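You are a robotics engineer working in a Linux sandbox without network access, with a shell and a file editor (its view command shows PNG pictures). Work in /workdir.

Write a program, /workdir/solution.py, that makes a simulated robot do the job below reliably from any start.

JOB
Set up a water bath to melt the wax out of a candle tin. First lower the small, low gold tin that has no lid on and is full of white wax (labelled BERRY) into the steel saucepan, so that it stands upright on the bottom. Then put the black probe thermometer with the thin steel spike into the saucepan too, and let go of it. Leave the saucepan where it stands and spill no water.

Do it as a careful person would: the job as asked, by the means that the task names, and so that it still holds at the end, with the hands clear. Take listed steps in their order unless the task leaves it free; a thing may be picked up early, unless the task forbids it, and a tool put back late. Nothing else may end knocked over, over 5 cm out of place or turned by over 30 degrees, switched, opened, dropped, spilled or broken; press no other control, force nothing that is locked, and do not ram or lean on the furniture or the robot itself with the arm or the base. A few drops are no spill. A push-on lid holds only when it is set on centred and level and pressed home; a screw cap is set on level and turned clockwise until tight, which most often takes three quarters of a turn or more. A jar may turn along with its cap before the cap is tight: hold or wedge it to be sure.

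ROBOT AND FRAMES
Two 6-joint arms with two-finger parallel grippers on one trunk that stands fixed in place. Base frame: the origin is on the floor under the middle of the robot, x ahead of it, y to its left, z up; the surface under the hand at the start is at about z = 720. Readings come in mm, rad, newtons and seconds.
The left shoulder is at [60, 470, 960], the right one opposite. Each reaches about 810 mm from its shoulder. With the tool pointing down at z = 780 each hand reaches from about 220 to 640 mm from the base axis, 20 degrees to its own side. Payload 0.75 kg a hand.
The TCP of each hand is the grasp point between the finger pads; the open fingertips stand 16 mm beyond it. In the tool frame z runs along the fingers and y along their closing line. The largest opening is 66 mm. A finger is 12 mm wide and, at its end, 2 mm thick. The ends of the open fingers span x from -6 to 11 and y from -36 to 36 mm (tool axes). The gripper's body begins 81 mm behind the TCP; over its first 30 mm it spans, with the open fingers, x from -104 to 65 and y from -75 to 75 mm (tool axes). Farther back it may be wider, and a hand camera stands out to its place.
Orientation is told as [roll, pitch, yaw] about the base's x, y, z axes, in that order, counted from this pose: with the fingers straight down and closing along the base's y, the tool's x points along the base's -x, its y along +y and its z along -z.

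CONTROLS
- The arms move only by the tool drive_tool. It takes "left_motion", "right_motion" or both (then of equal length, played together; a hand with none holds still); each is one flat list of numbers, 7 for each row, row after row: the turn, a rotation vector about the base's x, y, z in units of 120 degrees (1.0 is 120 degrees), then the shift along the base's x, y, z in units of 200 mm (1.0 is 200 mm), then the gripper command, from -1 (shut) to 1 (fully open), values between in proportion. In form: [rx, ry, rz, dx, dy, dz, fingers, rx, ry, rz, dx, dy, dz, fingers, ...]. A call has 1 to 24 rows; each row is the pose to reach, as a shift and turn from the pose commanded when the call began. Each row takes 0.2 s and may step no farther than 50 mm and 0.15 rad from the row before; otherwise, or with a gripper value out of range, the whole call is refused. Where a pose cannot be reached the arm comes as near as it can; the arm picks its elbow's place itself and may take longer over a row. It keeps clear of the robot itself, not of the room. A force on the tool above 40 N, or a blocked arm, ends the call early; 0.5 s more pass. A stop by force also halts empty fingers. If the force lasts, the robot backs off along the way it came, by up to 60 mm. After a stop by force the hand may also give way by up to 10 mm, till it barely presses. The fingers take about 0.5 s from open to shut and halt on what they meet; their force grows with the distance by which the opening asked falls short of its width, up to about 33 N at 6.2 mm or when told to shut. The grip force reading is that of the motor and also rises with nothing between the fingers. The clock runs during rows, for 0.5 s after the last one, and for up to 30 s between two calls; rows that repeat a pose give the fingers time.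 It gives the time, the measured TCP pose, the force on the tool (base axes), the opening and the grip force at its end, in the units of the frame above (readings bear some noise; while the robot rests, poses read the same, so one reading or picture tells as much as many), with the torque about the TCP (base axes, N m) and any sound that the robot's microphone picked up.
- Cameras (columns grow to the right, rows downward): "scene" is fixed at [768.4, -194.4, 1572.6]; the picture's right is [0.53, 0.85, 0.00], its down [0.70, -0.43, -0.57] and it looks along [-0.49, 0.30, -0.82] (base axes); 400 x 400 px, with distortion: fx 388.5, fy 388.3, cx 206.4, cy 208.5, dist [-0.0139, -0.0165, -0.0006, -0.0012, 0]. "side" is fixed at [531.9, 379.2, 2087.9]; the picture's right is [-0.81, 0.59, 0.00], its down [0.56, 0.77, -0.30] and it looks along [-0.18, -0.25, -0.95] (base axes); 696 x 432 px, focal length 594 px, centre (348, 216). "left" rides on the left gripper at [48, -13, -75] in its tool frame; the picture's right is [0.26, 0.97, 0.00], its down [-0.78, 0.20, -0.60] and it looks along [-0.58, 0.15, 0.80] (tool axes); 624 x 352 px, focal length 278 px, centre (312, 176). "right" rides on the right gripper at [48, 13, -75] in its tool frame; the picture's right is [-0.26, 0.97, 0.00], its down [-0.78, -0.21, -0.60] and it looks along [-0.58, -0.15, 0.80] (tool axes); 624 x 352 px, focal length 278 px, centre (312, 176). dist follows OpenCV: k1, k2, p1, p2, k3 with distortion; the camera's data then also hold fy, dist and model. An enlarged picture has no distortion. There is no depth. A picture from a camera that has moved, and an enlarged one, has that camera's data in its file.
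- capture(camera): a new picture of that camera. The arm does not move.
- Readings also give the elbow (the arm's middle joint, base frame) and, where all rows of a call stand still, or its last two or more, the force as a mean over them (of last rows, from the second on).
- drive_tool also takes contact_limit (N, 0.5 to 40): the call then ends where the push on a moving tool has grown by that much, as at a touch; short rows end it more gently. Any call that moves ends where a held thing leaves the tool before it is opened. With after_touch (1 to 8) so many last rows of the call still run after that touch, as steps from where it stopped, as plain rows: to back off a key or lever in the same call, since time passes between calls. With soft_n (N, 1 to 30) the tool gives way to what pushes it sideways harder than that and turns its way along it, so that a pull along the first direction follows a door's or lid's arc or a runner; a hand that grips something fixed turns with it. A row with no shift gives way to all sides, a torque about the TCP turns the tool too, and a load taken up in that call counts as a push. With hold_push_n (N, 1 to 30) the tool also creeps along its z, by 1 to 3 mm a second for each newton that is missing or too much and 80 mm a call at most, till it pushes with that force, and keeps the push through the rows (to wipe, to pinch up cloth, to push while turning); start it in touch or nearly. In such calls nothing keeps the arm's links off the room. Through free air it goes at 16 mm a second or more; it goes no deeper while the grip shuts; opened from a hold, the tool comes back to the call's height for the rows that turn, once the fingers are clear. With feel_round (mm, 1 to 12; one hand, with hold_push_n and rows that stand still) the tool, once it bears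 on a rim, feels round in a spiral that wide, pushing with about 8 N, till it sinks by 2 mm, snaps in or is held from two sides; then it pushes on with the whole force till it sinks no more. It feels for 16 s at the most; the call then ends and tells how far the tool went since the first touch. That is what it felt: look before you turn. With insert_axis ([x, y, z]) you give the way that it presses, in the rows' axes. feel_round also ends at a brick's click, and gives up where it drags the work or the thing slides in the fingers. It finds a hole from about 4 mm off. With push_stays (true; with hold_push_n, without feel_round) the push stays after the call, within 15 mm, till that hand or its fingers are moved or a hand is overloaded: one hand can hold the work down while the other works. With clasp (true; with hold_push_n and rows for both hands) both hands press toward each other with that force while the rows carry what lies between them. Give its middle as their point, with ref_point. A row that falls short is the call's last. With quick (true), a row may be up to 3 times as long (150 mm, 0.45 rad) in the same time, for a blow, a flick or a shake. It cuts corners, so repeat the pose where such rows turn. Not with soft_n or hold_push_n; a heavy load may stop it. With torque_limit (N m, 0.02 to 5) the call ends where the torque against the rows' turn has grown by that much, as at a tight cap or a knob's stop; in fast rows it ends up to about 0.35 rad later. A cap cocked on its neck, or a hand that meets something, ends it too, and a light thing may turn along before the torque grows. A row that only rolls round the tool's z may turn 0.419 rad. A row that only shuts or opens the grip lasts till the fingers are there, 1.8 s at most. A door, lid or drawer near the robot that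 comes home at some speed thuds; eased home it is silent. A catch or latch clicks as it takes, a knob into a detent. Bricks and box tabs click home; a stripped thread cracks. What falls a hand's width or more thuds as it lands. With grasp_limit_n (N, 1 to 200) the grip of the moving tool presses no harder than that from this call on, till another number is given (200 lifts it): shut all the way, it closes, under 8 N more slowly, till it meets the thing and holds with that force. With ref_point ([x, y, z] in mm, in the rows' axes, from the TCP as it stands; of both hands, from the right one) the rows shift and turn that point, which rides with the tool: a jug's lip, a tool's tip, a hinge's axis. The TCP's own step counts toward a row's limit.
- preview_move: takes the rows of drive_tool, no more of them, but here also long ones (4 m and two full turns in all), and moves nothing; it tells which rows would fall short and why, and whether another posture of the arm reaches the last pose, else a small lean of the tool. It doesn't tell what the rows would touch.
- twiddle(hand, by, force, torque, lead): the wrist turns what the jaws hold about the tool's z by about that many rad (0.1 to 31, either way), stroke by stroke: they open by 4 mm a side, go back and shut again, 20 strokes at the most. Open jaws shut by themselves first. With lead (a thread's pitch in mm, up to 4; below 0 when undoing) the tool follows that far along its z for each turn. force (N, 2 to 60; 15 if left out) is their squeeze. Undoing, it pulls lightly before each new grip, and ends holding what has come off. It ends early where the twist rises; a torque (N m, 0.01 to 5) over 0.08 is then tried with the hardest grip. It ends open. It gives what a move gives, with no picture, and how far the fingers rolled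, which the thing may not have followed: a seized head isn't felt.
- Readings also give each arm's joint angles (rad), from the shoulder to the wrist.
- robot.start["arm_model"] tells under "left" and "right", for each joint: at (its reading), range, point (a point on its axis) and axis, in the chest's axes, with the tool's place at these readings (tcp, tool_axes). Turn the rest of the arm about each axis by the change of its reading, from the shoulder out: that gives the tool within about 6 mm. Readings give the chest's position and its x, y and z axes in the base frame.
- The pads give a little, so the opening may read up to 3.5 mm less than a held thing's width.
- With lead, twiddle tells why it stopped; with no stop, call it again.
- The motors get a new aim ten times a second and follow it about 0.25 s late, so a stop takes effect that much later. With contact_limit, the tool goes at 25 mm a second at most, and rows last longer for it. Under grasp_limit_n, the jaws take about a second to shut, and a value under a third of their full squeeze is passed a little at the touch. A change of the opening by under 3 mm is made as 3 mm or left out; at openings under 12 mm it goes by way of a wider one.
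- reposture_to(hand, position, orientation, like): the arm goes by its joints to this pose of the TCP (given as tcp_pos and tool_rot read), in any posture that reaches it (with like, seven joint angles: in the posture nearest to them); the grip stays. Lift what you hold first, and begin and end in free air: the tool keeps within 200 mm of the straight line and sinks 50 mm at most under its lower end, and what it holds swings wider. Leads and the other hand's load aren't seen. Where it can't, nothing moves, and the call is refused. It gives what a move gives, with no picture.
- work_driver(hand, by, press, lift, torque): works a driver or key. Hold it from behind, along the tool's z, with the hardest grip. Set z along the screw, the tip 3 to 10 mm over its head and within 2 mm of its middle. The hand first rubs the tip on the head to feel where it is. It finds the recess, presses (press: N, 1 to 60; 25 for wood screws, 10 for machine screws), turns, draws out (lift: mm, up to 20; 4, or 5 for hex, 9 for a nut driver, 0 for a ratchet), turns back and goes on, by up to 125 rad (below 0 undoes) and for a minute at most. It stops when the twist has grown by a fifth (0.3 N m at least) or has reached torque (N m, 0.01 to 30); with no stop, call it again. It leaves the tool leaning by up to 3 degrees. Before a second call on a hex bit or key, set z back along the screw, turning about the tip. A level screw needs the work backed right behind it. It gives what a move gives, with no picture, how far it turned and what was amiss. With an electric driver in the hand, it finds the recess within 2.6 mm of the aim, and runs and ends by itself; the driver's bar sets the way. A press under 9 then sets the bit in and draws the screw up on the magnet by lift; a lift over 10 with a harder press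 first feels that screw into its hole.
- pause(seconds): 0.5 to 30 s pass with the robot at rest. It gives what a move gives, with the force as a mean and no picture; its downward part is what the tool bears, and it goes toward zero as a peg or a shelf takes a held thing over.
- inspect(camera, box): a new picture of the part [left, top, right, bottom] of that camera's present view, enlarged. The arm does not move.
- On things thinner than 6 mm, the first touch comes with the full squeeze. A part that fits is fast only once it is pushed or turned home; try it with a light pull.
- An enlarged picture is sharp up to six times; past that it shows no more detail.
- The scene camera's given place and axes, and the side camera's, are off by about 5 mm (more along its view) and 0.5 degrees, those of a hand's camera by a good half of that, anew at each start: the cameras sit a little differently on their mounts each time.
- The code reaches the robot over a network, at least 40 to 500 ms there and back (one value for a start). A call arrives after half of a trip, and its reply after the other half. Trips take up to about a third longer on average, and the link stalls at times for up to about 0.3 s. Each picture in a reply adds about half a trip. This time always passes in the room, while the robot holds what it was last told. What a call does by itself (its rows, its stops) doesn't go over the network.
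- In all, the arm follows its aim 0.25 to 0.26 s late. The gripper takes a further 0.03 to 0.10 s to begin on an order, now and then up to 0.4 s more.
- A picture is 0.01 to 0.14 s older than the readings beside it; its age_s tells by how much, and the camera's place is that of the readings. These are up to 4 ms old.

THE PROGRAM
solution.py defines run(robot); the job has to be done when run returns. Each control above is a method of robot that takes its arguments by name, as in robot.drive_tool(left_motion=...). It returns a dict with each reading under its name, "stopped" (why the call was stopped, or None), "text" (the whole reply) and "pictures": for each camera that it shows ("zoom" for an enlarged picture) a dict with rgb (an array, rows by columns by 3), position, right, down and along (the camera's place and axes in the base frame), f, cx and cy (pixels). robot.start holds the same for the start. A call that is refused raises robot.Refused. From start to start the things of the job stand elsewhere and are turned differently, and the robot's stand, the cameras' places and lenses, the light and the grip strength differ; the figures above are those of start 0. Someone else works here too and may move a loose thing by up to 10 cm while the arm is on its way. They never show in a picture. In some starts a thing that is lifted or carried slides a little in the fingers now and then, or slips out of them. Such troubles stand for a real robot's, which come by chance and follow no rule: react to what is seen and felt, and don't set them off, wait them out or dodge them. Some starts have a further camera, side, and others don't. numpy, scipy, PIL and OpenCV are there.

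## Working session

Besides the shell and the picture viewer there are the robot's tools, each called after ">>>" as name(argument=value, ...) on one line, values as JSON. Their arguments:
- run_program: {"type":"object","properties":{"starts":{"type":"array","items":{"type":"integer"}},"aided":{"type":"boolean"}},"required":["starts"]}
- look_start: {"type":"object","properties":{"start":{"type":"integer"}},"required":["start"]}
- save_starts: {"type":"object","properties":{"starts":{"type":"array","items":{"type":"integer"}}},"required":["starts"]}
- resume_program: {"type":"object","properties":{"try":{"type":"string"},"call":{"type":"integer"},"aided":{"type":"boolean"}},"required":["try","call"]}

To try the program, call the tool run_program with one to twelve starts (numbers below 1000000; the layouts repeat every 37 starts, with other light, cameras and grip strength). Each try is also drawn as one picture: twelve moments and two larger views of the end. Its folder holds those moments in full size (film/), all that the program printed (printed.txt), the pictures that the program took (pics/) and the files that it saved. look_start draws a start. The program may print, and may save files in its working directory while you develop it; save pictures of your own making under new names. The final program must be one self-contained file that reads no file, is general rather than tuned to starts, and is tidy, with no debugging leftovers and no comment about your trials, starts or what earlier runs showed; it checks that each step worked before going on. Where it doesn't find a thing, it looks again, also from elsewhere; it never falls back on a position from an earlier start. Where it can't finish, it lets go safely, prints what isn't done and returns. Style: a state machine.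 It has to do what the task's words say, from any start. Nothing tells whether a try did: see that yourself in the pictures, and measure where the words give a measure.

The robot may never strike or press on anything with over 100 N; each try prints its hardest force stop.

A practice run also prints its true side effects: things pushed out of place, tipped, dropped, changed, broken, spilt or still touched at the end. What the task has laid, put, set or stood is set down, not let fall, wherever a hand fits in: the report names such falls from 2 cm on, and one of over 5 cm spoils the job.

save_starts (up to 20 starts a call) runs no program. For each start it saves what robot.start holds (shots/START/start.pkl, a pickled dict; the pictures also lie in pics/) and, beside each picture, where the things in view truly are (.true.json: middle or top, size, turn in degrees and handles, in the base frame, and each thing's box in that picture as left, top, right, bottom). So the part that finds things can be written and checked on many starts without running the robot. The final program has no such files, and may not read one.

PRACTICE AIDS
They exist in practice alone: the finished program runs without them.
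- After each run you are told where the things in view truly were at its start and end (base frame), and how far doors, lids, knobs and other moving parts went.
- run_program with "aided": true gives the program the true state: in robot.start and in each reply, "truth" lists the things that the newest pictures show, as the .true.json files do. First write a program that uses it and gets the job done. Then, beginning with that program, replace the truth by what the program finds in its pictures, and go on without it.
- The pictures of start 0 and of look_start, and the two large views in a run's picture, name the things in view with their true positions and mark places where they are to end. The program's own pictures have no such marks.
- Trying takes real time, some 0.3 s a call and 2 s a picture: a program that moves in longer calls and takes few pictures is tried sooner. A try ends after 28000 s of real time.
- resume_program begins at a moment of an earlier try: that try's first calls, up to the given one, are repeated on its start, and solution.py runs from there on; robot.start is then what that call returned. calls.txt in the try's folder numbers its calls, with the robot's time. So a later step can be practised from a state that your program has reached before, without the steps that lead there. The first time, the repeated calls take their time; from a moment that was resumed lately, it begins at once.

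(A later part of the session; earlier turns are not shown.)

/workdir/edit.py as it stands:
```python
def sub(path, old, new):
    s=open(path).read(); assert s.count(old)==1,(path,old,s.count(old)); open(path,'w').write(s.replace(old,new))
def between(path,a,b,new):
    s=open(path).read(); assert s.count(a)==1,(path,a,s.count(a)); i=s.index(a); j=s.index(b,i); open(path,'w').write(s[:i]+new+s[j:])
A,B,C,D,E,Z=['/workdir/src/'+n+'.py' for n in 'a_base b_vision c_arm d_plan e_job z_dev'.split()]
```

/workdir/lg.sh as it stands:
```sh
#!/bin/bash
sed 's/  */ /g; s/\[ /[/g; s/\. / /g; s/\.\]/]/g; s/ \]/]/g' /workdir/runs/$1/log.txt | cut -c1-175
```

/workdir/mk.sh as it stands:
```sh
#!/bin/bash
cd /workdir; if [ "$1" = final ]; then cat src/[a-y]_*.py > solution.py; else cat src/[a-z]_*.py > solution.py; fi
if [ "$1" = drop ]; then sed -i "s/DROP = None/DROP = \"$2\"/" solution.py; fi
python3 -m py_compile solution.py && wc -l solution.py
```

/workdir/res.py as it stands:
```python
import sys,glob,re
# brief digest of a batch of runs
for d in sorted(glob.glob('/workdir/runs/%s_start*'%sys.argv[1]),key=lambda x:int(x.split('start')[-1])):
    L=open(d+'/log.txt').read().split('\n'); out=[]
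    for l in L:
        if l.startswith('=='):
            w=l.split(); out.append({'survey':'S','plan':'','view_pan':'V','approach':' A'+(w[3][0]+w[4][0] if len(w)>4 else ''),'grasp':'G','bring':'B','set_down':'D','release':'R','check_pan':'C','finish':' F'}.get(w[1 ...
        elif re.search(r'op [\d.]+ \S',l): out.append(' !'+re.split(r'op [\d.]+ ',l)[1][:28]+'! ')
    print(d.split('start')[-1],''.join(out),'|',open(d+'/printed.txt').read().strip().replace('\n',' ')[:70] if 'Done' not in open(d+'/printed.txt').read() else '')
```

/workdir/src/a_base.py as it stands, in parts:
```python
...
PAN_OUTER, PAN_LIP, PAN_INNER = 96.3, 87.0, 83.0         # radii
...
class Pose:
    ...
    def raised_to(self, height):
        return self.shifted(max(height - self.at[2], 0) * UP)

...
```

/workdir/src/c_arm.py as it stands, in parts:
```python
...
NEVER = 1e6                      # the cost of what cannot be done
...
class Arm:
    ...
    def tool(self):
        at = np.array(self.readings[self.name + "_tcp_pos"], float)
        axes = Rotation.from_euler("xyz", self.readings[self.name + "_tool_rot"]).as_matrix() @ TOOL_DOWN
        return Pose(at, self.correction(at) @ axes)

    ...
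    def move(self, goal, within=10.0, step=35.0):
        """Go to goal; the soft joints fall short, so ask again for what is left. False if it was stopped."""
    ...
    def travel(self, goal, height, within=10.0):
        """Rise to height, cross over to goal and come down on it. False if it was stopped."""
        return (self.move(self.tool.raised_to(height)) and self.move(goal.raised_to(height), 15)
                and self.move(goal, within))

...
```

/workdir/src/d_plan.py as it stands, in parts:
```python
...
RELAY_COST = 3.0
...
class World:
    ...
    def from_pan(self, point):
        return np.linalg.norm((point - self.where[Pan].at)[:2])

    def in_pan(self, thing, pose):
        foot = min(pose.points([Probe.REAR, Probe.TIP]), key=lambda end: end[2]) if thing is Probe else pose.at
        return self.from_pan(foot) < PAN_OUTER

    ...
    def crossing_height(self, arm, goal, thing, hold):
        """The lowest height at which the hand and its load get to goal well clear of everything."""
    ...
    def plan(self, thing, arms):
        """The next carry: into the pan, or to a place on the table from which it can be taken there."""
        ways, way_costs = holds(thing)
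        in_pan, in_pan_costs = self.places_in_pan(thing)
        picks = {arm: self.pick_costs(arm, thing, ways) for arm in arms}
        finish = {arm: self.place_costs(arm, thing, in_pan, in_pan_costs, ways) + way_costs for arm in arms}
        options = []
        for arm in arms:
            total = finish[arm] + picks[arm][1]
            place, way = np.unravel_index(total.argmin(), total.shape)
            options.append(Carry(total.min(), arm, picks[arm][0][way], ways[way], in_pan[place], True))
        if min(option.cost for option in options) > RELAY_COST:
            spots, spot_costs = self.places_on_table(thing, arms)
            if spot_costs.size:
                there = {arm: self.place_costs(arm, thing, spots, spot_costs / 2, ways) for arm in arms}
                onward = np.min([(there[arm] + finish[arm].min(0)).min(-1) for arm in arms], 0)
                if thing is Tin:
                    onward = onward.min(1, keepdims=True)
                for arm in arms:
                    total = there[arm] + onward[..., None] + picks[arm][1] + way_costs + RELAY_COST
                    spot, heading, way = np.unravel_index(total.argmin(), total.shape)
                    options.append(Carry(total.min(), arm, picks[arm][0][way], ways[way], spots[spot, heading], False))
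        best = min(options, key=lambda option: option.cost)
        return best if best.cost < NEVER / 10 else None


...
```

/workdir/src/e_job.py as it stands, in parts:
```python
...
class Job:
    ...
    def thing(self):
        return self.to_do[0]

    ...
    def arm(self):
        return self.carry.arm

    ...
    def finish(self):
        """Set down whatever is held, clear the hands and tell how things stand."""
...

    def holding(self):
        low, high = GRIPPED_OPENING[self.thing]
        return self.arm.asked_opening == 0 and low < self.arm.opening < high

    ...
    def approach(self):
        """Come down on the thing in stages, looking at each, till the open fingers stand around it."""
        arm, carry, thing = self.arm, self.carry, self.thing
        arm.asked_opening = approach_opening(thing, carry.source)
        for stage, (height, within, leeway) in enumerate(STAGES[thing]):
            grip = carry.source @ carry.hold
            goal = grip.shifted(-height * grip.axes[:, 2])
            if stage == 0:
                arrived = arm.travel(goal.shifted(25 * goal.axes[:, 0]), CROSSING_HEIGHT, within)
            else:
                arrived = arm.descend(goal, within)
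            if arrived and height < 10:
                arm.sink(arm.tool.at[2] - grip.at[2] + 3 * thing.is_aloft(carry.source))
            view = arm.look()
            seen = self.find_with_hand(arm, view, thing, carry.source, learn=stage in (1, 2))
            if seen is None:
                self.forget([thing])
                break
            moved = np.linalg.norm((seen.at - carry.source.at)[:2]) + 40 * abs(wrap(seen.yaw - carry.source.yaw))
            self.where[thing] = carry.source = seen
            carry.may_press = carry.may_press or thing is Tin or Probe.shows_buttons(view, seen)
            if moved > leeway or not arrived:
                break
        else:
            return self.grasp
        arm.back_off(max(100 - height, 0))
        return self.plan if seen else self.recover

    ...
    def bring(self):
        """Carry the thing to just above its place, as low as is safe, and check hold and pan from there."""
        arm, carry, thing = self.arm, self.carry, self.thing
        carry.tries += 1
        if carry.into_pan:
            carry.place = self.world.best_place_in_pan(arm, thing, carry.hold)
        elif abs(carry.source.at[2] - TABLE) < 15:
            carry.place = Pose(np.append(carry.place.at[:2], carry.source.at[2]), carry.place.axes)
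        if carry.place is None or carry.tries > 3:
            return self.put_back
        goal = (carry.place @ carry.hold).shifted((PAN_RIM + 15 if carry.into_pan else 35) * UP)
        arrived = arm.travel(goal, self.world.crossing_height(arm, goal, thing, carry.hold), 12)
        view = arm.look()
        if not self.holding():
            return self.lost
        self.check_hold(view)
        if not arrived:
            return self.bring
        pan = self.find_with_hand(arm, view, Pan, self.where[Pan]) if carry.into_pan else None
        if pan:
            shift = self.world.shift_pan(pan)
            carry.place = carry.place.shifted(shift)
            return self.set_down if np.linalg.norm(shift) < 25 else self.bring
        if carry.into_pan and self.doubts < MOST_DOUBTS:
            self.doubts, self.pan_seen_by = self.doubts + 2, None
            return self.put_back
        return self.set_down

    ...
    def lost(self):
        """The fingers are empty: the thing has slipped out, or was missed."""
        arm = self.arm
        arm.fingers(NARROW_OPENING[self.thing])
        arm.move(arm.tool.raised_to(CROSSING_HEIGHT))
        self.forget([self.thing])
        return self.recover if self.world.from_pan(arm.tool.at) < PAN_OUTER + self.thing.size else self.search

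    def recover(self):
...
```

```bash
cd /workdir && python3 res.py 010; cat > dg.sh <<'EOF'
#!/bin/bash
# dg.sh run from-pattern : states and fits only
/workdir/lg.sh $1 | sed -n "/$2/,\$p" | grep -E "^==|fit|TEST|op [0-9.]+ [a-zA-Z]|cmd \[0 0 0\] \[0 0 0\]" | grep -v -E "^== plan|sauce|candl" | sed -E 's/^(== [a-z_]+ t[0-9]+ .)[a-z]+ (.)[a-z ]+cost/\1\2 c/; s/ skew.*//; s/cmd \[0 0 0\] \[0 0 0\] got.* at/fingers at/; s/^(== (lost|recover|search|survey|release|check_pan|finish|set_down) t[0-9]+).*/\1/' | cut -c1-${3:-125}
EOF
chmod +x dg.sh; ./dg.sh 010_start41 TEST; ./dg.sh 010_start51 TEST
```

```text
39 S ArcGB !stopped in row 4 (right hand!  <lost> <search>S Arc ArcGBDRV AlcGBDRC ArtGBDR AltGB <lost> <recover> <search>S <search> <recover> <search>S <search> <recover> <search>S <search> F | test opening at [379.6  52.6 918.3] from pan 84 Not done: not seen to 
41 S ArcGBDRV AlcGBDRC ArtGBDR AltGBD <lost> <recover> AltGBDRC F | 
44 SV AlcGBDRC ArtGBDR AltGBD <lost> <recover> Alt <recover> Alt <recover> AltGBDRC F | 
47 S ArcGBDRV AlcGBDRC ArtGBDR AltGB <lost> <recover> AltG <lost> <recover> AltGBDRC F | 
51 S ArcGBDRV AlcGBDRC ArtGBDR AltGB <lost> <recover> AltGBDRC F | 
56 S ArcGBDRV Alc <recover> <search>S AlcG <put_back>R AlcG <put_back>R AlcGBDRC ArtGBDR AltGB !stopped in row 1 (left hand)!  <lost> <recover> <search>S AltGB <lost> <recover> <search>S AltGBDRC F | 
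 TEST OPENING at [358.1 132.5 872]
== lost t221
 l t224 fingers at [358.4 132.1 871.3] F [5 -4 3] op 36.0 
== recover t226
 fit o043 therm ok sup 0.66 seen 1.00 [365.5 154.5 786.4] d [0.4 0.4 -0.9] n [24.6 -10.2] yaw -29
== approach t229 lt c 1.1 src [365.5 154.5 786.4] hold [1.7 0 19.1] [0 -7 0] place [350 128.3 790.3] -15
 fit o044 therm ok sup 0.65 seen 1.00 [364.5 156.5 781.2] d [-1 2 -5.2] n [24.2 -9.9] yaw -29
 fit o044 therm ok sup 0.65 seen 1.00 [364.5 156.5 781.3] d [-1 2.2 -6] n [24.3 -10] yaw -29
 fit o045 therm ok sup 0.67 seen 0.82 [365.2 156.1 780.6] d [0.6 -0.4 -0.5] n [23.5 -9.5] yaw -29
 fit o045 therm ok sup 0.66 seen 0.82 [365.7 157.3 781.3] d [0.8 2.8 -6] n [19.4 -17.9] yaw -29
 fit o046 therm ok sup 0.71 seen 0.88 [365.2 156.1 782.8] d [-0 -0 2.2] n [24.1 -9.9] yaw -29
 fit o047 therm ok sup 0.81 seen 0.89 [364.9 156.3 782.5] d [-0.2 0.2 -0.3] n [23.8 -9.8] yaw -29
== grasp t251 lt c 1.1 src [364.9 156.3 782.5] hold [1.7 0 19.1] [0 -7 0] place [350 128.3 790.3] -15
 l t253 fingers at [375.2 151.6 794.4] F [4 -3 6] op 19.8 
 fit o048 therm ok sup 0.77 seen 0.76 [366.2 155.3 816.5] d [0.3 0 -0.6] n [23.2 -9.5] yaw -29
 fit o048 therm ok sup 0.77 seen 0.76 [366.3 155.3 816.4] d [0.3 0 2.1] n [23.1 -9.4] yaw -29
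== bring t256 lt c 1.1 src [364.9 156.3 782.5] hold [4.5 -0.2 16.1] [-0.1 -5.4 -0.3] place [350 128.3 790.3] -15
 fit o049 therm ok sup 0.80 seen 0.75 [352.3 128.9 902.1] d [-0.6 0.2 1.7] n [28 -7.8] yaw -15
 fit o049 therm ok sup 0.81 seen 0.75 [352.4 129 901.7] d [-0.4 0.2 4.1] n [27.5 -7.6] yaw -15
== set_down t260
 fit o050 therm ok sup 0.67 seen 0.74 [349.6 128.1 796.3] d [0.4 -0.3 -1.1] n [25.7 -7.1] yaw -16
 fit o050 therm ok sup 0.69 seen 0.74 [349.7 128.1 796] d [0.5 -0.2 1.4] n [25.4 -7.1] yaw -16
== release t267
 l t269 fingers at [359.8 125.3 804.5] F [1 -1 1] op 36.0 
== check_pan t271
 fit o051 therm ok sup 0.68 seen 1.00 [356.7 132.1 783.3] d [8.2 3.6 -11.9] n [26.2 -7.4] yaw -18
 fit o051 therm ok sup 0.69 seen 1.00 [357.6 131.9 784.1] d [2.1 -0.6 -4.9] n [24.6 -7.8] yaw -18
== finish t275
 TEST OPENING at [404.4 29.5 932.7]
== lost t145
 l t146 fingers at [404.8 29.4 932.8] F [-4 4 1] op 36.0 
== recover t146
 fit o041 therm ok sup 0.56 seen 1.00 [414.7 97.8 780.9] d [2.5 1.1 -5.6] n [24.4 -10.1] yaw -22
== approach t148 lt c 4.1 src [414.7 97.8 780.9] hold [-0.9 0.9 21.6] [-4.9 -21 -0.9] place [405.7 38.3 788.2] 15
 fit o042 therm ok sup 0.54 seen 0.97 [412.4 98.5 779.3] d [-2.3 0.7 -1.6] n [25.1 -10.4] yaw -21
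 fit o042 therm ok sup 0.54 seen 0.97 [412.3 98.9 781.5] d [1.7 -1.1 -6.3] n [24.9 -11.6] yaw -21
 fit o043 therm ok sup 0.52 seen 0.74 [412 98.1 779.3] d [-0.5 -0.4 0] n [24.3 -10.1] yaw -21
 fit o044 therm ok sup 0.64 seen 0.74 [411.3 97.7 781.3] d [-0.6 -0.4 2] n [26.3 -10.9] yaw -22
 fit o045 therm ok sup 0.66 seen 0.74 [410.2 98.3 781.9] d [-1.2 0.7 0.6] n [26.9 -11.1] yaw -22
== grasp t164 lt c 4.1 src [410.2 98.3 781.9] hold [-0.9 0.9 21.6] [-4.9 -21 -0.9] place [405.7 38.3 788.2] 15
 l t166 fingers at [423 92.3 797.1] F [4 -4 8] op 20.4 
 fit o046 therm ok sup 0.69 seen 0.65 [411.3 94.5 813.8] d [1.4 -1 -3.2] n [27 -11.3] yaw -22
 fit o046 therm ok sup 0.67 seen 0.66 [411.3 94.4 813.7] d [1.5 -1 -0.5] n [27.3 -11.4] yaw -22
== bring t168 lt c 4.1 src [410.2 98.3 781.9] hold [1.4 0.9 22.1] [-5.2 -21.9 -1.5] place [405.7 38.3 788.2] 15
 fit o047 therm ok sup 0.73 seen 0.64 [408.3 38.3 900] d [-0.2 0.2 0.2] n [22.9 5.6] yaw 15
 fit o047 therm ok sup 0.69 seen 0.67 [408.8 38.4 899] d [0.3 0.4 2] n [24.9 6.1] yaw 15
== set_down t172
 fit o048 therm ok sup 0.71 seen 0.66 [401.8 40.3 791.9] d [-0 -0.4 0.8] n [31.9 8.1] yaw 15
 fit o048 therm ok sup 0.68 seen 0.68 [402 40.4 791.4] d [0.2 -0.3 3.1] n [32.2 8.2] yaw 15
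 fit o049 therm ok sup 0.64 seen 0.66 [400.7 36.8 796] d [-1 -0.3 2.1] n [27.1 7.4] yaw 14
 fit o049 therm ok sup 0.65 seen 0.66 [400.7 36.9 795.9] d [-1 -0.2 4.7] n [27.1 7.4] yaw 14
== release t188
 l t189 fingers at [416.8 37.5 806.9] F [0 -1 4] op 36.3 
== check_pan t192
 fit o050 therm ok sup 0.50 seen 1.00 [406.1 38.4 783.7] d [-0.2 5.6 -10.3] n [28.2 9.5] yaw 10
 fit o050 therm ok sup 0.49 seen 1.00 [408.3 39.8 782.5] d [0.1 -0.2 -3.7] n [26.5 3.5] yaw 11
== finish t194
```

```bash
cd /workdir && python3 res.py 008 | grep -E "^1[23]"; ./lg.sh 008_start12 | grep -A14 "== lost t106" | grep -E "^==|candl" | cut -c1-150;  ./lg.sh 008_start12 | grep -B3 "== lost t106" | cut -c1-150; ./lg.sh 008_start13 | grep -B2 -A14 "== lost t118" | grep -E "^==|candl|stopped" | cut -c1-150; ls runs/010_start41 | grep -v jpg; head -c 600 runs/010_start41/printed.txt
```

```text
12 SV Alc ArcGBDR AlcGB !stopped in row 1 (left hand)!  <lost>S AlcGB !stopped in row 7 (left hand)!  <lost>S AlcGBDRC ArtGBDR AltGBDRC F | 
13 SV ArcGB <put_back>SV ArcGB <put_back>SV ArcG !stopped in row 2 (right hand!  <lost>S ArcS ArcGBDRC ArtGBDRC F | 
== lost t106 left candle tin cost 0.8 src [279.8 -10.7 721.2] hold [3.6 -0.2 24.5] [0.6 5.4 -0] place [475.4 278.9 729.6] 0 skew [3.7 2.1 0]
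== survey t113 left candle tin cost 0.8 src [279.8 -10.7 721.2] hold [3.6 -0.2 24.5] [0.6 5.4 -0] place [475.4 278.9 729.6] 0 skew [3.7 2.1 0]
 fit o036 candl ok sup 0.73 seen 1.00 [339.4 79.7 720] d [-2.6 -1.3 0] n [0 0] yaw 0
== plan t113 left candle tin cost 0.8 src [279.8 -10.7 721.2] hold [3.6 -0.2 24.5] [0.6 5.4 -0] place [475.4 278.9 729.6] 0 skew [3.7 2.1 0]
== approach t113 left candle tin cost 0.8 src [339.4 79.7 720] hold [4 0 25.5] [0 5 0] place [487.4 299.7 729.6] -60 skew [3.7 2.1 0]
 fit o038 candl ok sup 0.78 seen 1.00 [351.5 84.1 724.4] d [12.1 4.4 4.4] n [0 0] yaw 0
 fit o038 candl ok sup 0.78 seen 1.00 [351.5 84.1 724.4] d [-1.4 -0.1 4.4] n [0 0] yaw 0
== bring t102 left candle tin cost 0.8 src [279.8 -10.7 721.2] hold [3.6 -0.2 24.5] [0.6 5.4 -0] place [487.4 299.7 729.6] -60 skew [3.7 2.1 0]
 l t104 cmd [0 0 74.9] [0 0 0] got [1.4 -4.1 73.2] [-0 -0.1 -0.3] at [286.4 -18.1 853.3] F [1 -1 -9] op 56.8 
 l t106 cmd [192.6 296.8 2.9] [-0.4 -1.8 0] got [105.5 158.5 15.3] [-0.7 0.9 0.2] at [391.9 140.4 868.6] F [0 1 0] op 0.0 stopped in row 7 (left hand)
== lost t106 left candle tin cost 0.8 src [279.8 -10.7 721.2] hold [3.6 -0.2 24.5] [0.6 5.4 -0] place [475.4 278.9 729.6] 0 skew [3.7 2.1 0]
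 r t118 cmd [5.5 4.9 26.9] [1.3 -2 0] got [8.2 5.6 29.4] [1.5 -2.1 0.1] at [560.9 -113.8 785.2] F [0 2 1] op 14.2 stopped in row 2 (right hand): the h
== lost t118 right candle tin cost 7.6 src [558.8 -113.5 721] hold [-1 -0 26.7] [0.1 -14.8 0.1] place [411.2 37.7 728.6] 30 skew [-1.3 0.1 0]
== survey t126 right candle tin cost 7.6 src [558.8 -113.5 721] hold [-1 -0 26.7] [0.1 -14.8 0.1] place [411.2 37.7 728.6] 30 skew [-1.3 0.1 0]
 fit o043 candl ok sup 0.96 seen 1.00 [564.1 -130.6 720] d [0.1 -0.1 0] n [0 0] yaw 0
== plan t126 right candle tin cost 7.6 src [558.8 -113.5 721] hold [-1 -0 26.7] [0.1 -14.8 0.1] place [411.2 37.7 728.6] 30 skew [-1.3 0.1 0]
== approach t126 right candle tin cost 8.2 src [564.1 -130.6 720] hold [-0.2 0 26.2] [0 -15 0] place [411.2 37.7 728.6] 30 skew [-1.3 0.1 0]
 fit o045 candl ok sup 0.81 seen 1.00 [564.4 -126.3 724] d [0.3 4.3 4] n [0 0] yaw 30
 fit o045 candl ok sup 0.79 seen 1.00 [564.4 -126.2 724] d [-1.2 -0.2 4] n [0 0] yaw 0
calls.txt
film
film.png
log.txt
pics
printed.txt
solution.py
views.pkl
test opening at [358.1 132.5 872. ] from pan 42
Done: the tin stands in the saucepan and the thermometer leans in it.
t279 surveys 1 approaches 5 grasps 5 lost recover
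```

```bash
cd /workdir && cat > e7.py <<'EOF'
from edit import *
sub(D,'''        """The next carry: into the pan, or to a place on the table from which it can be taken there."""''',
'''        """The next carry: into the pan, or to a place on the table from which it can be taken there.
        What has fallen into the pan is taken out to the table, to do the step afresh."""''')
sub(D,'''        for arm in arms:
            total = finish[arm] + picks[arm][1]
''','''        for arm in () if self.in_pan(thing, self.where[thing]) else arms:
            total = finish[arm] + picks[arm][1]
''')
sub(D,"if min(option.cost for option in options) > RELAY_COST:","if all(option.cost > RELAY_COST for option in options):")
sub(D,'''        best = min(options, key=lambda option: option.cost)
        return best if best.cost < NEVER / 10 else None
''','''        return min((option for option in options if option.cost < NEVER / 10), key=lambda o: o.cost, default=None)
''')
sub(C,"self.move(goal.raised_to(height), 15)","self.move(goal.raised_to(height), max(within, 15))")
sub(C,'''        return (self.move(self.tool.raised_to(height)) and self.move(goal.raised_to(height), max(within, 15))
                and self.move(goal, within))''','''        return (self.move(self.tool.raised_to(height)) and self.move(goal.raised_to(height), max(within, 15))
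                and self.move(goal, within))''')
sub(E,"self.world.crossing_height(arm, goal, thing, carry.hold), 12)","self.world.crossing_height(arm, goal, thing, carry.hold), 30)")
sub(E,"return self.plan if seen else self.recover","return self.plan if seen else self.look_again()")
sub(E,'''        return self.recover if self.world.from_pan(arm.tool.at) < PAN_OUTER + self.thing.size else self.search
''','''        return self.look_again()
''')
sub(E,'''    def holding(self):''','''    def look_again(self):
        """The state in which to look for a thing that is no longer under the hand."""
        near_pan = self.world.from_pan(self.arm.tool.at) < PAN_OUTER + (25 if self.thing is Tin else 150)
        return self.recover if near_pan else self.search

    def holding(self):''')
EOF
python3 e7.py && ./mk.sh drop Probe; ./dg.sh 010_start47 TEST | head -24;  ./dg.sh 010_start44 TEST | head -22
```

```text
1526 solution.py
 TEST OPENING at [409.1 105.5 912.7]
== lost t150
 l t152 fingers at [409.5 106 913.2] F [-4 4 0] op 35.8 
== recover t152
 fit o041 therm ok sup 0.50 seen 1.00 [401.2 186.3 786.4] d [-0.6 0.4 -0.5] n [25.1 -6.7] yaw -16
== approach t153 lt c 3.1 src [401.2 186.3 786.4] hold [1.7 0 19.1] [0 -7 0] place [408.6 118.5 791.4] 30
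 fit o042 therm ok sup 0.52 seen 0.99 [402.1 186.8 786.4] d [0.8 0.5 0] n [25.4 -6.8] yaw -17
 fit o042 therm ok sup 0.51 seen 0.99 [402.1 186.9 786.5] d [0.8 1.4 -0.3] n [25.1 -7.9] yaw -17
 fit o043 therm ok sup 0.54 seen 0.77 [402.4 185.1 760.9] d [0.3 -1.6 -25.5] n [24.7 -6.6] yaw -15
 fit o043 therm NO sup 0.52 seen 0.65 [381.8 189 768.8] d [-26.5 -6.4 -18.1] n [43.1 0.2] yaw 168
 fit o044 therm ok sup 0.58 seen 0.76 [406.1 184.5 765.3] d [3.7 -0.6 4.4] n [24.6 -6.6] yaw -16
 fit o045 therm ok sup 0.75 seen 0.75 [407.1 182.8 776.1] d [1 -1.7 10.8] n [24.8 -6.6] yaw -15
== grasp t169 lt c 3.1 src [407.1 182.8 776.1] hold [1.7 0 19.1] [0 -7 0] place [408.6 118.5 791.4] 30
 l t171 fingers at [417.8 182.9 779.1] F [-13 11 8] op 10.9 
== lost t171
 l t173 fingers at [418 182.4 779] F [7 -6 -1] op 35.8 
== recover t175
 fit o046 therm ok sup 0.65 seen 1.00 [402.9 185.2 783.1] d [0.5 0.1 -5.1] n [24.9 -5.5] yaw -15
== approach t177 lt c 3.1 src [402.9 185.2 783.1] hold [0.4 0 19.2] [0 -14 0] place [410 119.6 792.7] 30
 fit o047 therm ok sup 0.69 seen 0.99 [402.9 184 781.4] d [0 -1.2 -1.7] n [23.5 -5.1] yaw -15
 fit o047 therm ok sup 0.65 seen 0.99 [402.8 184.2 782.1] d [0.5 -0.9 -6.1] n [23.6 -6.3] yaw -15
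 fit o048 therm ok sup 0.66 seen 0.73 [401.6 183.1 784] d [-1.3 -0.9 2.6] n [23.5 -5.1] yaw -15
 fit o048 therm NO sup 0.47 seen 0.60 [383.4 190.1 793.3] d [-33.3 -12.6 5.1] n [35.9 -24.9] yaw 165
 fit o049 therm ok sup 0.68 seen 0.75 [401.1 183.2 786.1] d [-0.5 0.1 2.1] n [23.2 -5.1] yaw -15
 TEST OPENING at [403.6 200.6 899.8]
== lost t122
 l t124 fingers at [403.8 200.5 900] F [-6 4 -2] op 35.9 
== recover t124
 fit o033 therm ok sup 0.44 seen 1.00 [424.2 168.9 779.1] d [0.6 3.5 -5.7] n [16.4 21.4] yaw 50
== approach t126 lt c 2.4 src [424.2 168.9 779.1] hold [1.7 0 19.1] [0 -7 0] place [396.3 191.3 787.9] 30
 fit o034 therm ok sup 0.60 seen 1.00 [421.4 171.7 774.7] d [-2.8 2.8 -4.4] n [13.3 17.7] yaw 49
 fit o034 therm ok sup 0.51 seen 0.99 [420.5 171.7 781.5] d [7.1 -3.2 -3.4] n [19.2 17.5] yaw 49
 fit o035 therm ok sup 0.52 seen 0.75 [423.1 171.6 775.5] d [1.7 -0.1 0.8] n [12.5 16.8] yaw 49
 fit o035 therm NO sup 0.14 seen 0.62 [406 150.8 766.1] d [-2 -33.2 -18.8] n [12.4 46.3] yaw -102
 fit o036 therm ok sup 0.59 seen 0.93 [428.9 176.9 744.1] d [5.8 5.2 -31.4] n [12.7 17.1] yaw 49
 fit o036 therm NO sup 0.21 seen 0.98 [419.3 192.1 752] d [8.2 14.3 -32.9] n [-15.3 -18.3] yaw 43
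 fit o036 therm NO sup 0.08 seen 0.84 [509.4 232.4 721.4] d [-29.5 -18.4 1.2] n [-0.1 -0.1] yaw -139
 fit o036 therm NO sup 0.15 seen 0.76 [470.2 109.6 722.5] d [3.3 0.7 2.4] n [-0.2 0.1] yaw 158
== recover t141
 fit o037 therm ok sup 0.44 seen 1.00 [421.5 168.3 787.1] d [-0.3 -0.9 1.2] n [17.5 22.8] yaw 51
== approach t142 lt c 2.2 src [421.5 168.3 787.1] hold [1.7 0 19.1] [0 -7 0] place [396.8 193.2 788.9] 30
 fit o038 therm ok sup 0.55 seen 1.00 [421.5 172.9 775.4] d [0 4.5 -11.7] n [14.2 18.7] yaw 50
 fit o038 therm ok sup 0.52 seen 1.00 [420.9 172.8 782.4] d [1 2 -3.5] n [17.6 19.2] yaw 49
 fit o039 therm ok sup 0.53 seen 0.75 [422.8 172.1 773.6] d [1.3 -0.8 -1.8] n [14.4 19.1] yaw 49
 fit o039 therm NO sup 0.19 seen 0.91 [374.5 218.3 801.6] d [-1.4 3.6 2.2] n [32.9 -4.3] yaw -9
 fit o040 therm ok sup 0.57 seen 0.93 [427.3 176.4 740] d [4.5 4.3 -33.6] n [14.9 19.6] yaw 50
```

>>> run_program(starts=[41,44,51], aided=true)

```text
start 41: the program ran to its end; ended at 227 s after 152 calls; force stops 0; side effects: none; picture: runs/011_start41/film.png
truly, at the start (base frame, mm): candle tin middle [367.0, -125.0, 738.0], turned 133.0 degrees; saucepan top [405.0, 134.0, 726.0], turned -9.0 degrees; probe thermometer middle [510.0, -141.0, 728.0], turned 101.0 degrees; saucepan middle [476.0, 123.0, 763.0], turned -9.0 degrees; tin lid middle [450.0, -400.0, 726.0], turned -90.0 degrees; crumpled tissue middle [655.0, -76.0, 729.0], its own corners [[627.0, -40.0, 726.0], [634.0, -103.0, 720.0], [682.0, -106.0, 720.0], [676.0, -51.0, 721.0]], 61% lying open
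truly, at the end (base frame, mm): candle tin middle [413.0, 161.0, 744.0], turned -152.0 degrees; saucepan top [405.0, 134.0, 726.0], turned -8.0 degrees; probe thermometer middle [393.0, 117.0, 773.0], turned -14.0 degrees; saucepan middle [476.0, 123.0, 763.0], turned -8.0 degrees; tin lid middle [450.0, -400.0, 726.0], turned -90.0 degrees; thermometer power button middle [334.0, 134.0, 819.0], slid to -0.0 (shut 0.0, open 1.0); thermometer hold button middle [365.0, 126.0, 801.0], slid to -0.0 (shut 0.0, open 1.0)
truly, parts that move: thermometer hold button slides from 0 (shut) to 1 (open) mm: -0 at the start, -0 to -0 on the way, -0 at the end; thermometer power button slides from 0 (shut) to 1 (open) mm: -0 at the start, -0 to -0 on the way, -0 at the end; scale power button slides from 0 (shut) to 1 (open) mm: -0 at the start, -0 to -0 on the way, -0 at the end; scale tare button slides from 0 (shut) to 1 (open) mm: -0 at the start, -0 to -0 on the way, -0 at the end; scale light button slides from 0 (shut) to 1 (open) mm: -0 at the start, -0 to -0 on the way, -0 at the end; lighter button slides from 0 (shut) to 4 (open) mm: -0 at the start, -0 to -0 on the way, -0 at the end; notebook cover turns from 0 (shut) to 178 (open) degrees: -0 at the start, -0 to -0 on the way, -0 at the end; gas knob turns from 0 (shut) to -120 (open) degrees: -0 at the start, -0 to -0 on the way, -0 at the end
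test opening at [356.7 124.9 809.9] from pan 44
Done: the tin stands in the saucepan and the thermometer leans in it.
t227 surveys 1 approaches 4 grasps 4

start 44: the program ran to its end; ended at 419 s after 372 calls; force stops 0; side effects: thermo hold was changed; picture: runs/011_start44/film.png
truly, at the start (base frame, mm): candle tin middle [344.0, -40.0, 738.0], turned -165.0 degrees; saucepan top [449.0, 208.0, 726.0], turned 167.0 degrees; probe thermometer middle [509.0, -76.0, 728.0], turned -1.0 degrees; saucepan middle [379.0, 224.0, 763.0], turned 167.0 degrees; thermometer power button middle [433.0, -74.0, 738.0], slid to -0.0 (shut 0.0, open 1.0); tin lid middle [400.0, -300.0, 726.0], turned -90.0 degrees; crumpled tissue middle [605.0, 24.0, 729.0], its own corners [[578.0, 60.0, 726.0], [584.0, -3.0, 720.0], [632.0, -6.0, 720.0], [626.0, 49.0, 721.0]], 61% lying open; scale power button middle [707.0, -133.0, 744.0], slid to -0.0 (shut 0.0, open 1.0); scale tare button middle [709.0, -150.0, 744.0], slid to -0.0 (shut 0.0, open 1.0); lighter middle [694.0, 68.0, 726.0], turned -60.0 degrees; scale light button middle [712.0, -167.0, 744.0], slid to -0.0 (shut 0.0, open 1.0)
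truly, at the end (base frame, mm): candle tin middle [462.0, 183.0, 744.0], turned -159.0 degrees; saucepan top [449.0, 208.0, 726.0], turned 167.0 degrees; probe thermometer middle [433.0, 219.0, 774.0], turned 33.0 degrees; saucepan middle [379.0, 224.0, 763.0], turned 167.0 degrees; tin lid middle [400.0, -300.0, 726.0], turned -90.0 degrees
truly, parts that move: thermometer power button slides from 0 (shut) to 1 (open) mm: -0 at the start, -0 to -0 on the way, -0 at the end; scale power button slides from 0 (shut) to 1 (open) mm: -0 at the start, -0 to -0 on the way, -0 at the end; scale tare button slides from 0 (shut) to 1 (open) mm: -0 at the start, -0 to -0 on the way, -0 at the end; scale light button slides from 0 (shut) to 1 (open) mm: -0 at the start, -0 to -0 on the way, -0 at the end; thermometer hold button slides from 0 (shut) to 1 (open) mm: -0 at the start, -0 to 0.4 on the way, -0 at the end; notebook cover turns from 0 (shut) to 178 (open) degrees: -0 at the start, -0 to -0 on the way, -0 at the end; lighter button slides from 0 (shut) to 4 (open) mm: -0 at the start, -0 to -0 on the way, -0 at the end; gas knob turns from 0 (shut) to -120 (open) degrees: -0 at the start, -0 to -0 on the way, -0 at the end
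test opening at [443.4  19.4 894.7] from pan 187
Done: the tin stands in the saucepan and the thermometer leans in it.
t419 surveys 7 approaches 11 grasps 11 lost search lost search put_back lost recover search lost recover search lost recover search put_back lost recover search

start 51: the program ran to its end; ended at 260 s after 253 calls; force stops 0; side effects: thermometer was dropped, not set down; probe thermometer was let fall 11 cm into its place; picture: runs/011_start51/film.png
truly, at the start (base frame, mm): candle tin middle [404.0, -119.0, 738.0], turned -152.0 degrees; saucepan top [448.0, 64.0, 726.0], turned 169.0 degrees; probe thermometer middle [524.0, -175.0, 728.0], turned 75.0 degrees; saucepan middle [377.0, 77.0, 763.0], turned 169.0 degrees; crumpled tissue middle [605.0, -26.0, 729.0], its own corners [[578.0, 10.0, 726.0], [584.0, -53.0, 720.0], [632.0, -56.0, 720.0], [626.0, -1.0, 721.0]], 61% lying open; tin lid middle [400.0, -350.0, 726.0], turned -90.0 degrees
truly, at the end (base frame, mm): candle tin middle [438.0, 85.0, 744.0], turned -69.0 degrees; saucepan top [448.0, 64.0, 726.0], turned 169.0 degrees; probe thermometer middle [459.0, 52.0, 773.0], turned -161.0 degrees; saucepan middle [377.0, 77.0, 763.0], turned 169.0 degrees; tin lid middle [400.0, -350.0, 726.0], turned -90.0 degrees
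truly, parts that move: thermometer hold button slides from 0 (shut) to 1 (open) mm: -0 at the start, -0 to -0 on the way, -0 at the end; thermometer power button slides from 0 (shut) to 1 (open) mm: -0 at the start, -0 to -0 on the way, -0 at the end; scale power button slides from 0 (shut) to 1 (open) mm: -0 at the start, -0 to -0 on the way, -0 at the end; scale tare button slides from 0 (shut) to 1 (open) mm: -0 at the start, -0 to -0 on the way, -0 at the end; scale light button slides from 0 (shut) to 1 (open) mm: -0 at the start, -0 to -0 on the way, -0 at the end; notebook cover turns from 0 (shut) to 178 (open) degrees: -0 at the start, -0 to -0 on the way, -0 at the end; lighter button slides from 0 (shut) to 4 (open) mm: -0 at the start, -0 to -0 on the way, -0 at the end
test opening at [404.9  28.8 928.4] from pan 62
Done: the tin stands in the saucepan and the thermometer leans in it.
t260 surveys 2 approaches 8 grasps 7 lost search lost recover
```

```bash
cd /workdir && ls && wc -l src/*.py && cat mk.sh && cp -r src src_v3
```

```text
__pycache__
dev.py
devlib.py
dg.sh
e1.py
e2.py
e3.py
e4.py
e5.py
e6.py
e7.py
edit.py
ev.sh
lg.sh
lib0.py
mk.sh
mont.py
p0.py
pics
res.py
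runs
shots
slides.py
solution.py
src
src_v1
src_v2
start0
t1.py
t2.py
t3.py
t4.py
t5.py
t6.py
t7.py
t8.py
t9.py
tools_list.py
u1.py
u10.py
u11.py
u12.py
u13.py
u14.py
u15.py
u16.py
u17.py
u18.py
u19.py
u2.py
u3.py
u4.py
u5.py
u6.py
u7.py
u8.py
u9.py
v
  113 src/a_base.py
  470 src/b_vision.py
  211 src/c_arm.py
  261 src/d_plan.py
  412 src/e_job.py
   59 src/z_dev.py
 1526 total
#!/bin/bash
cd /workdir; if [ "$1" = final ]; then cat src/[a-y]_*.py > solution.py; else cat src/[a-z]_*.py > solution.py; fi
if [ "$1" = drop ]; then sed -i "s/DROP = None/DROP = \"$2\"/" solution.py; fi
python3 -m py_compile solution.py && wc -l solution.py
```

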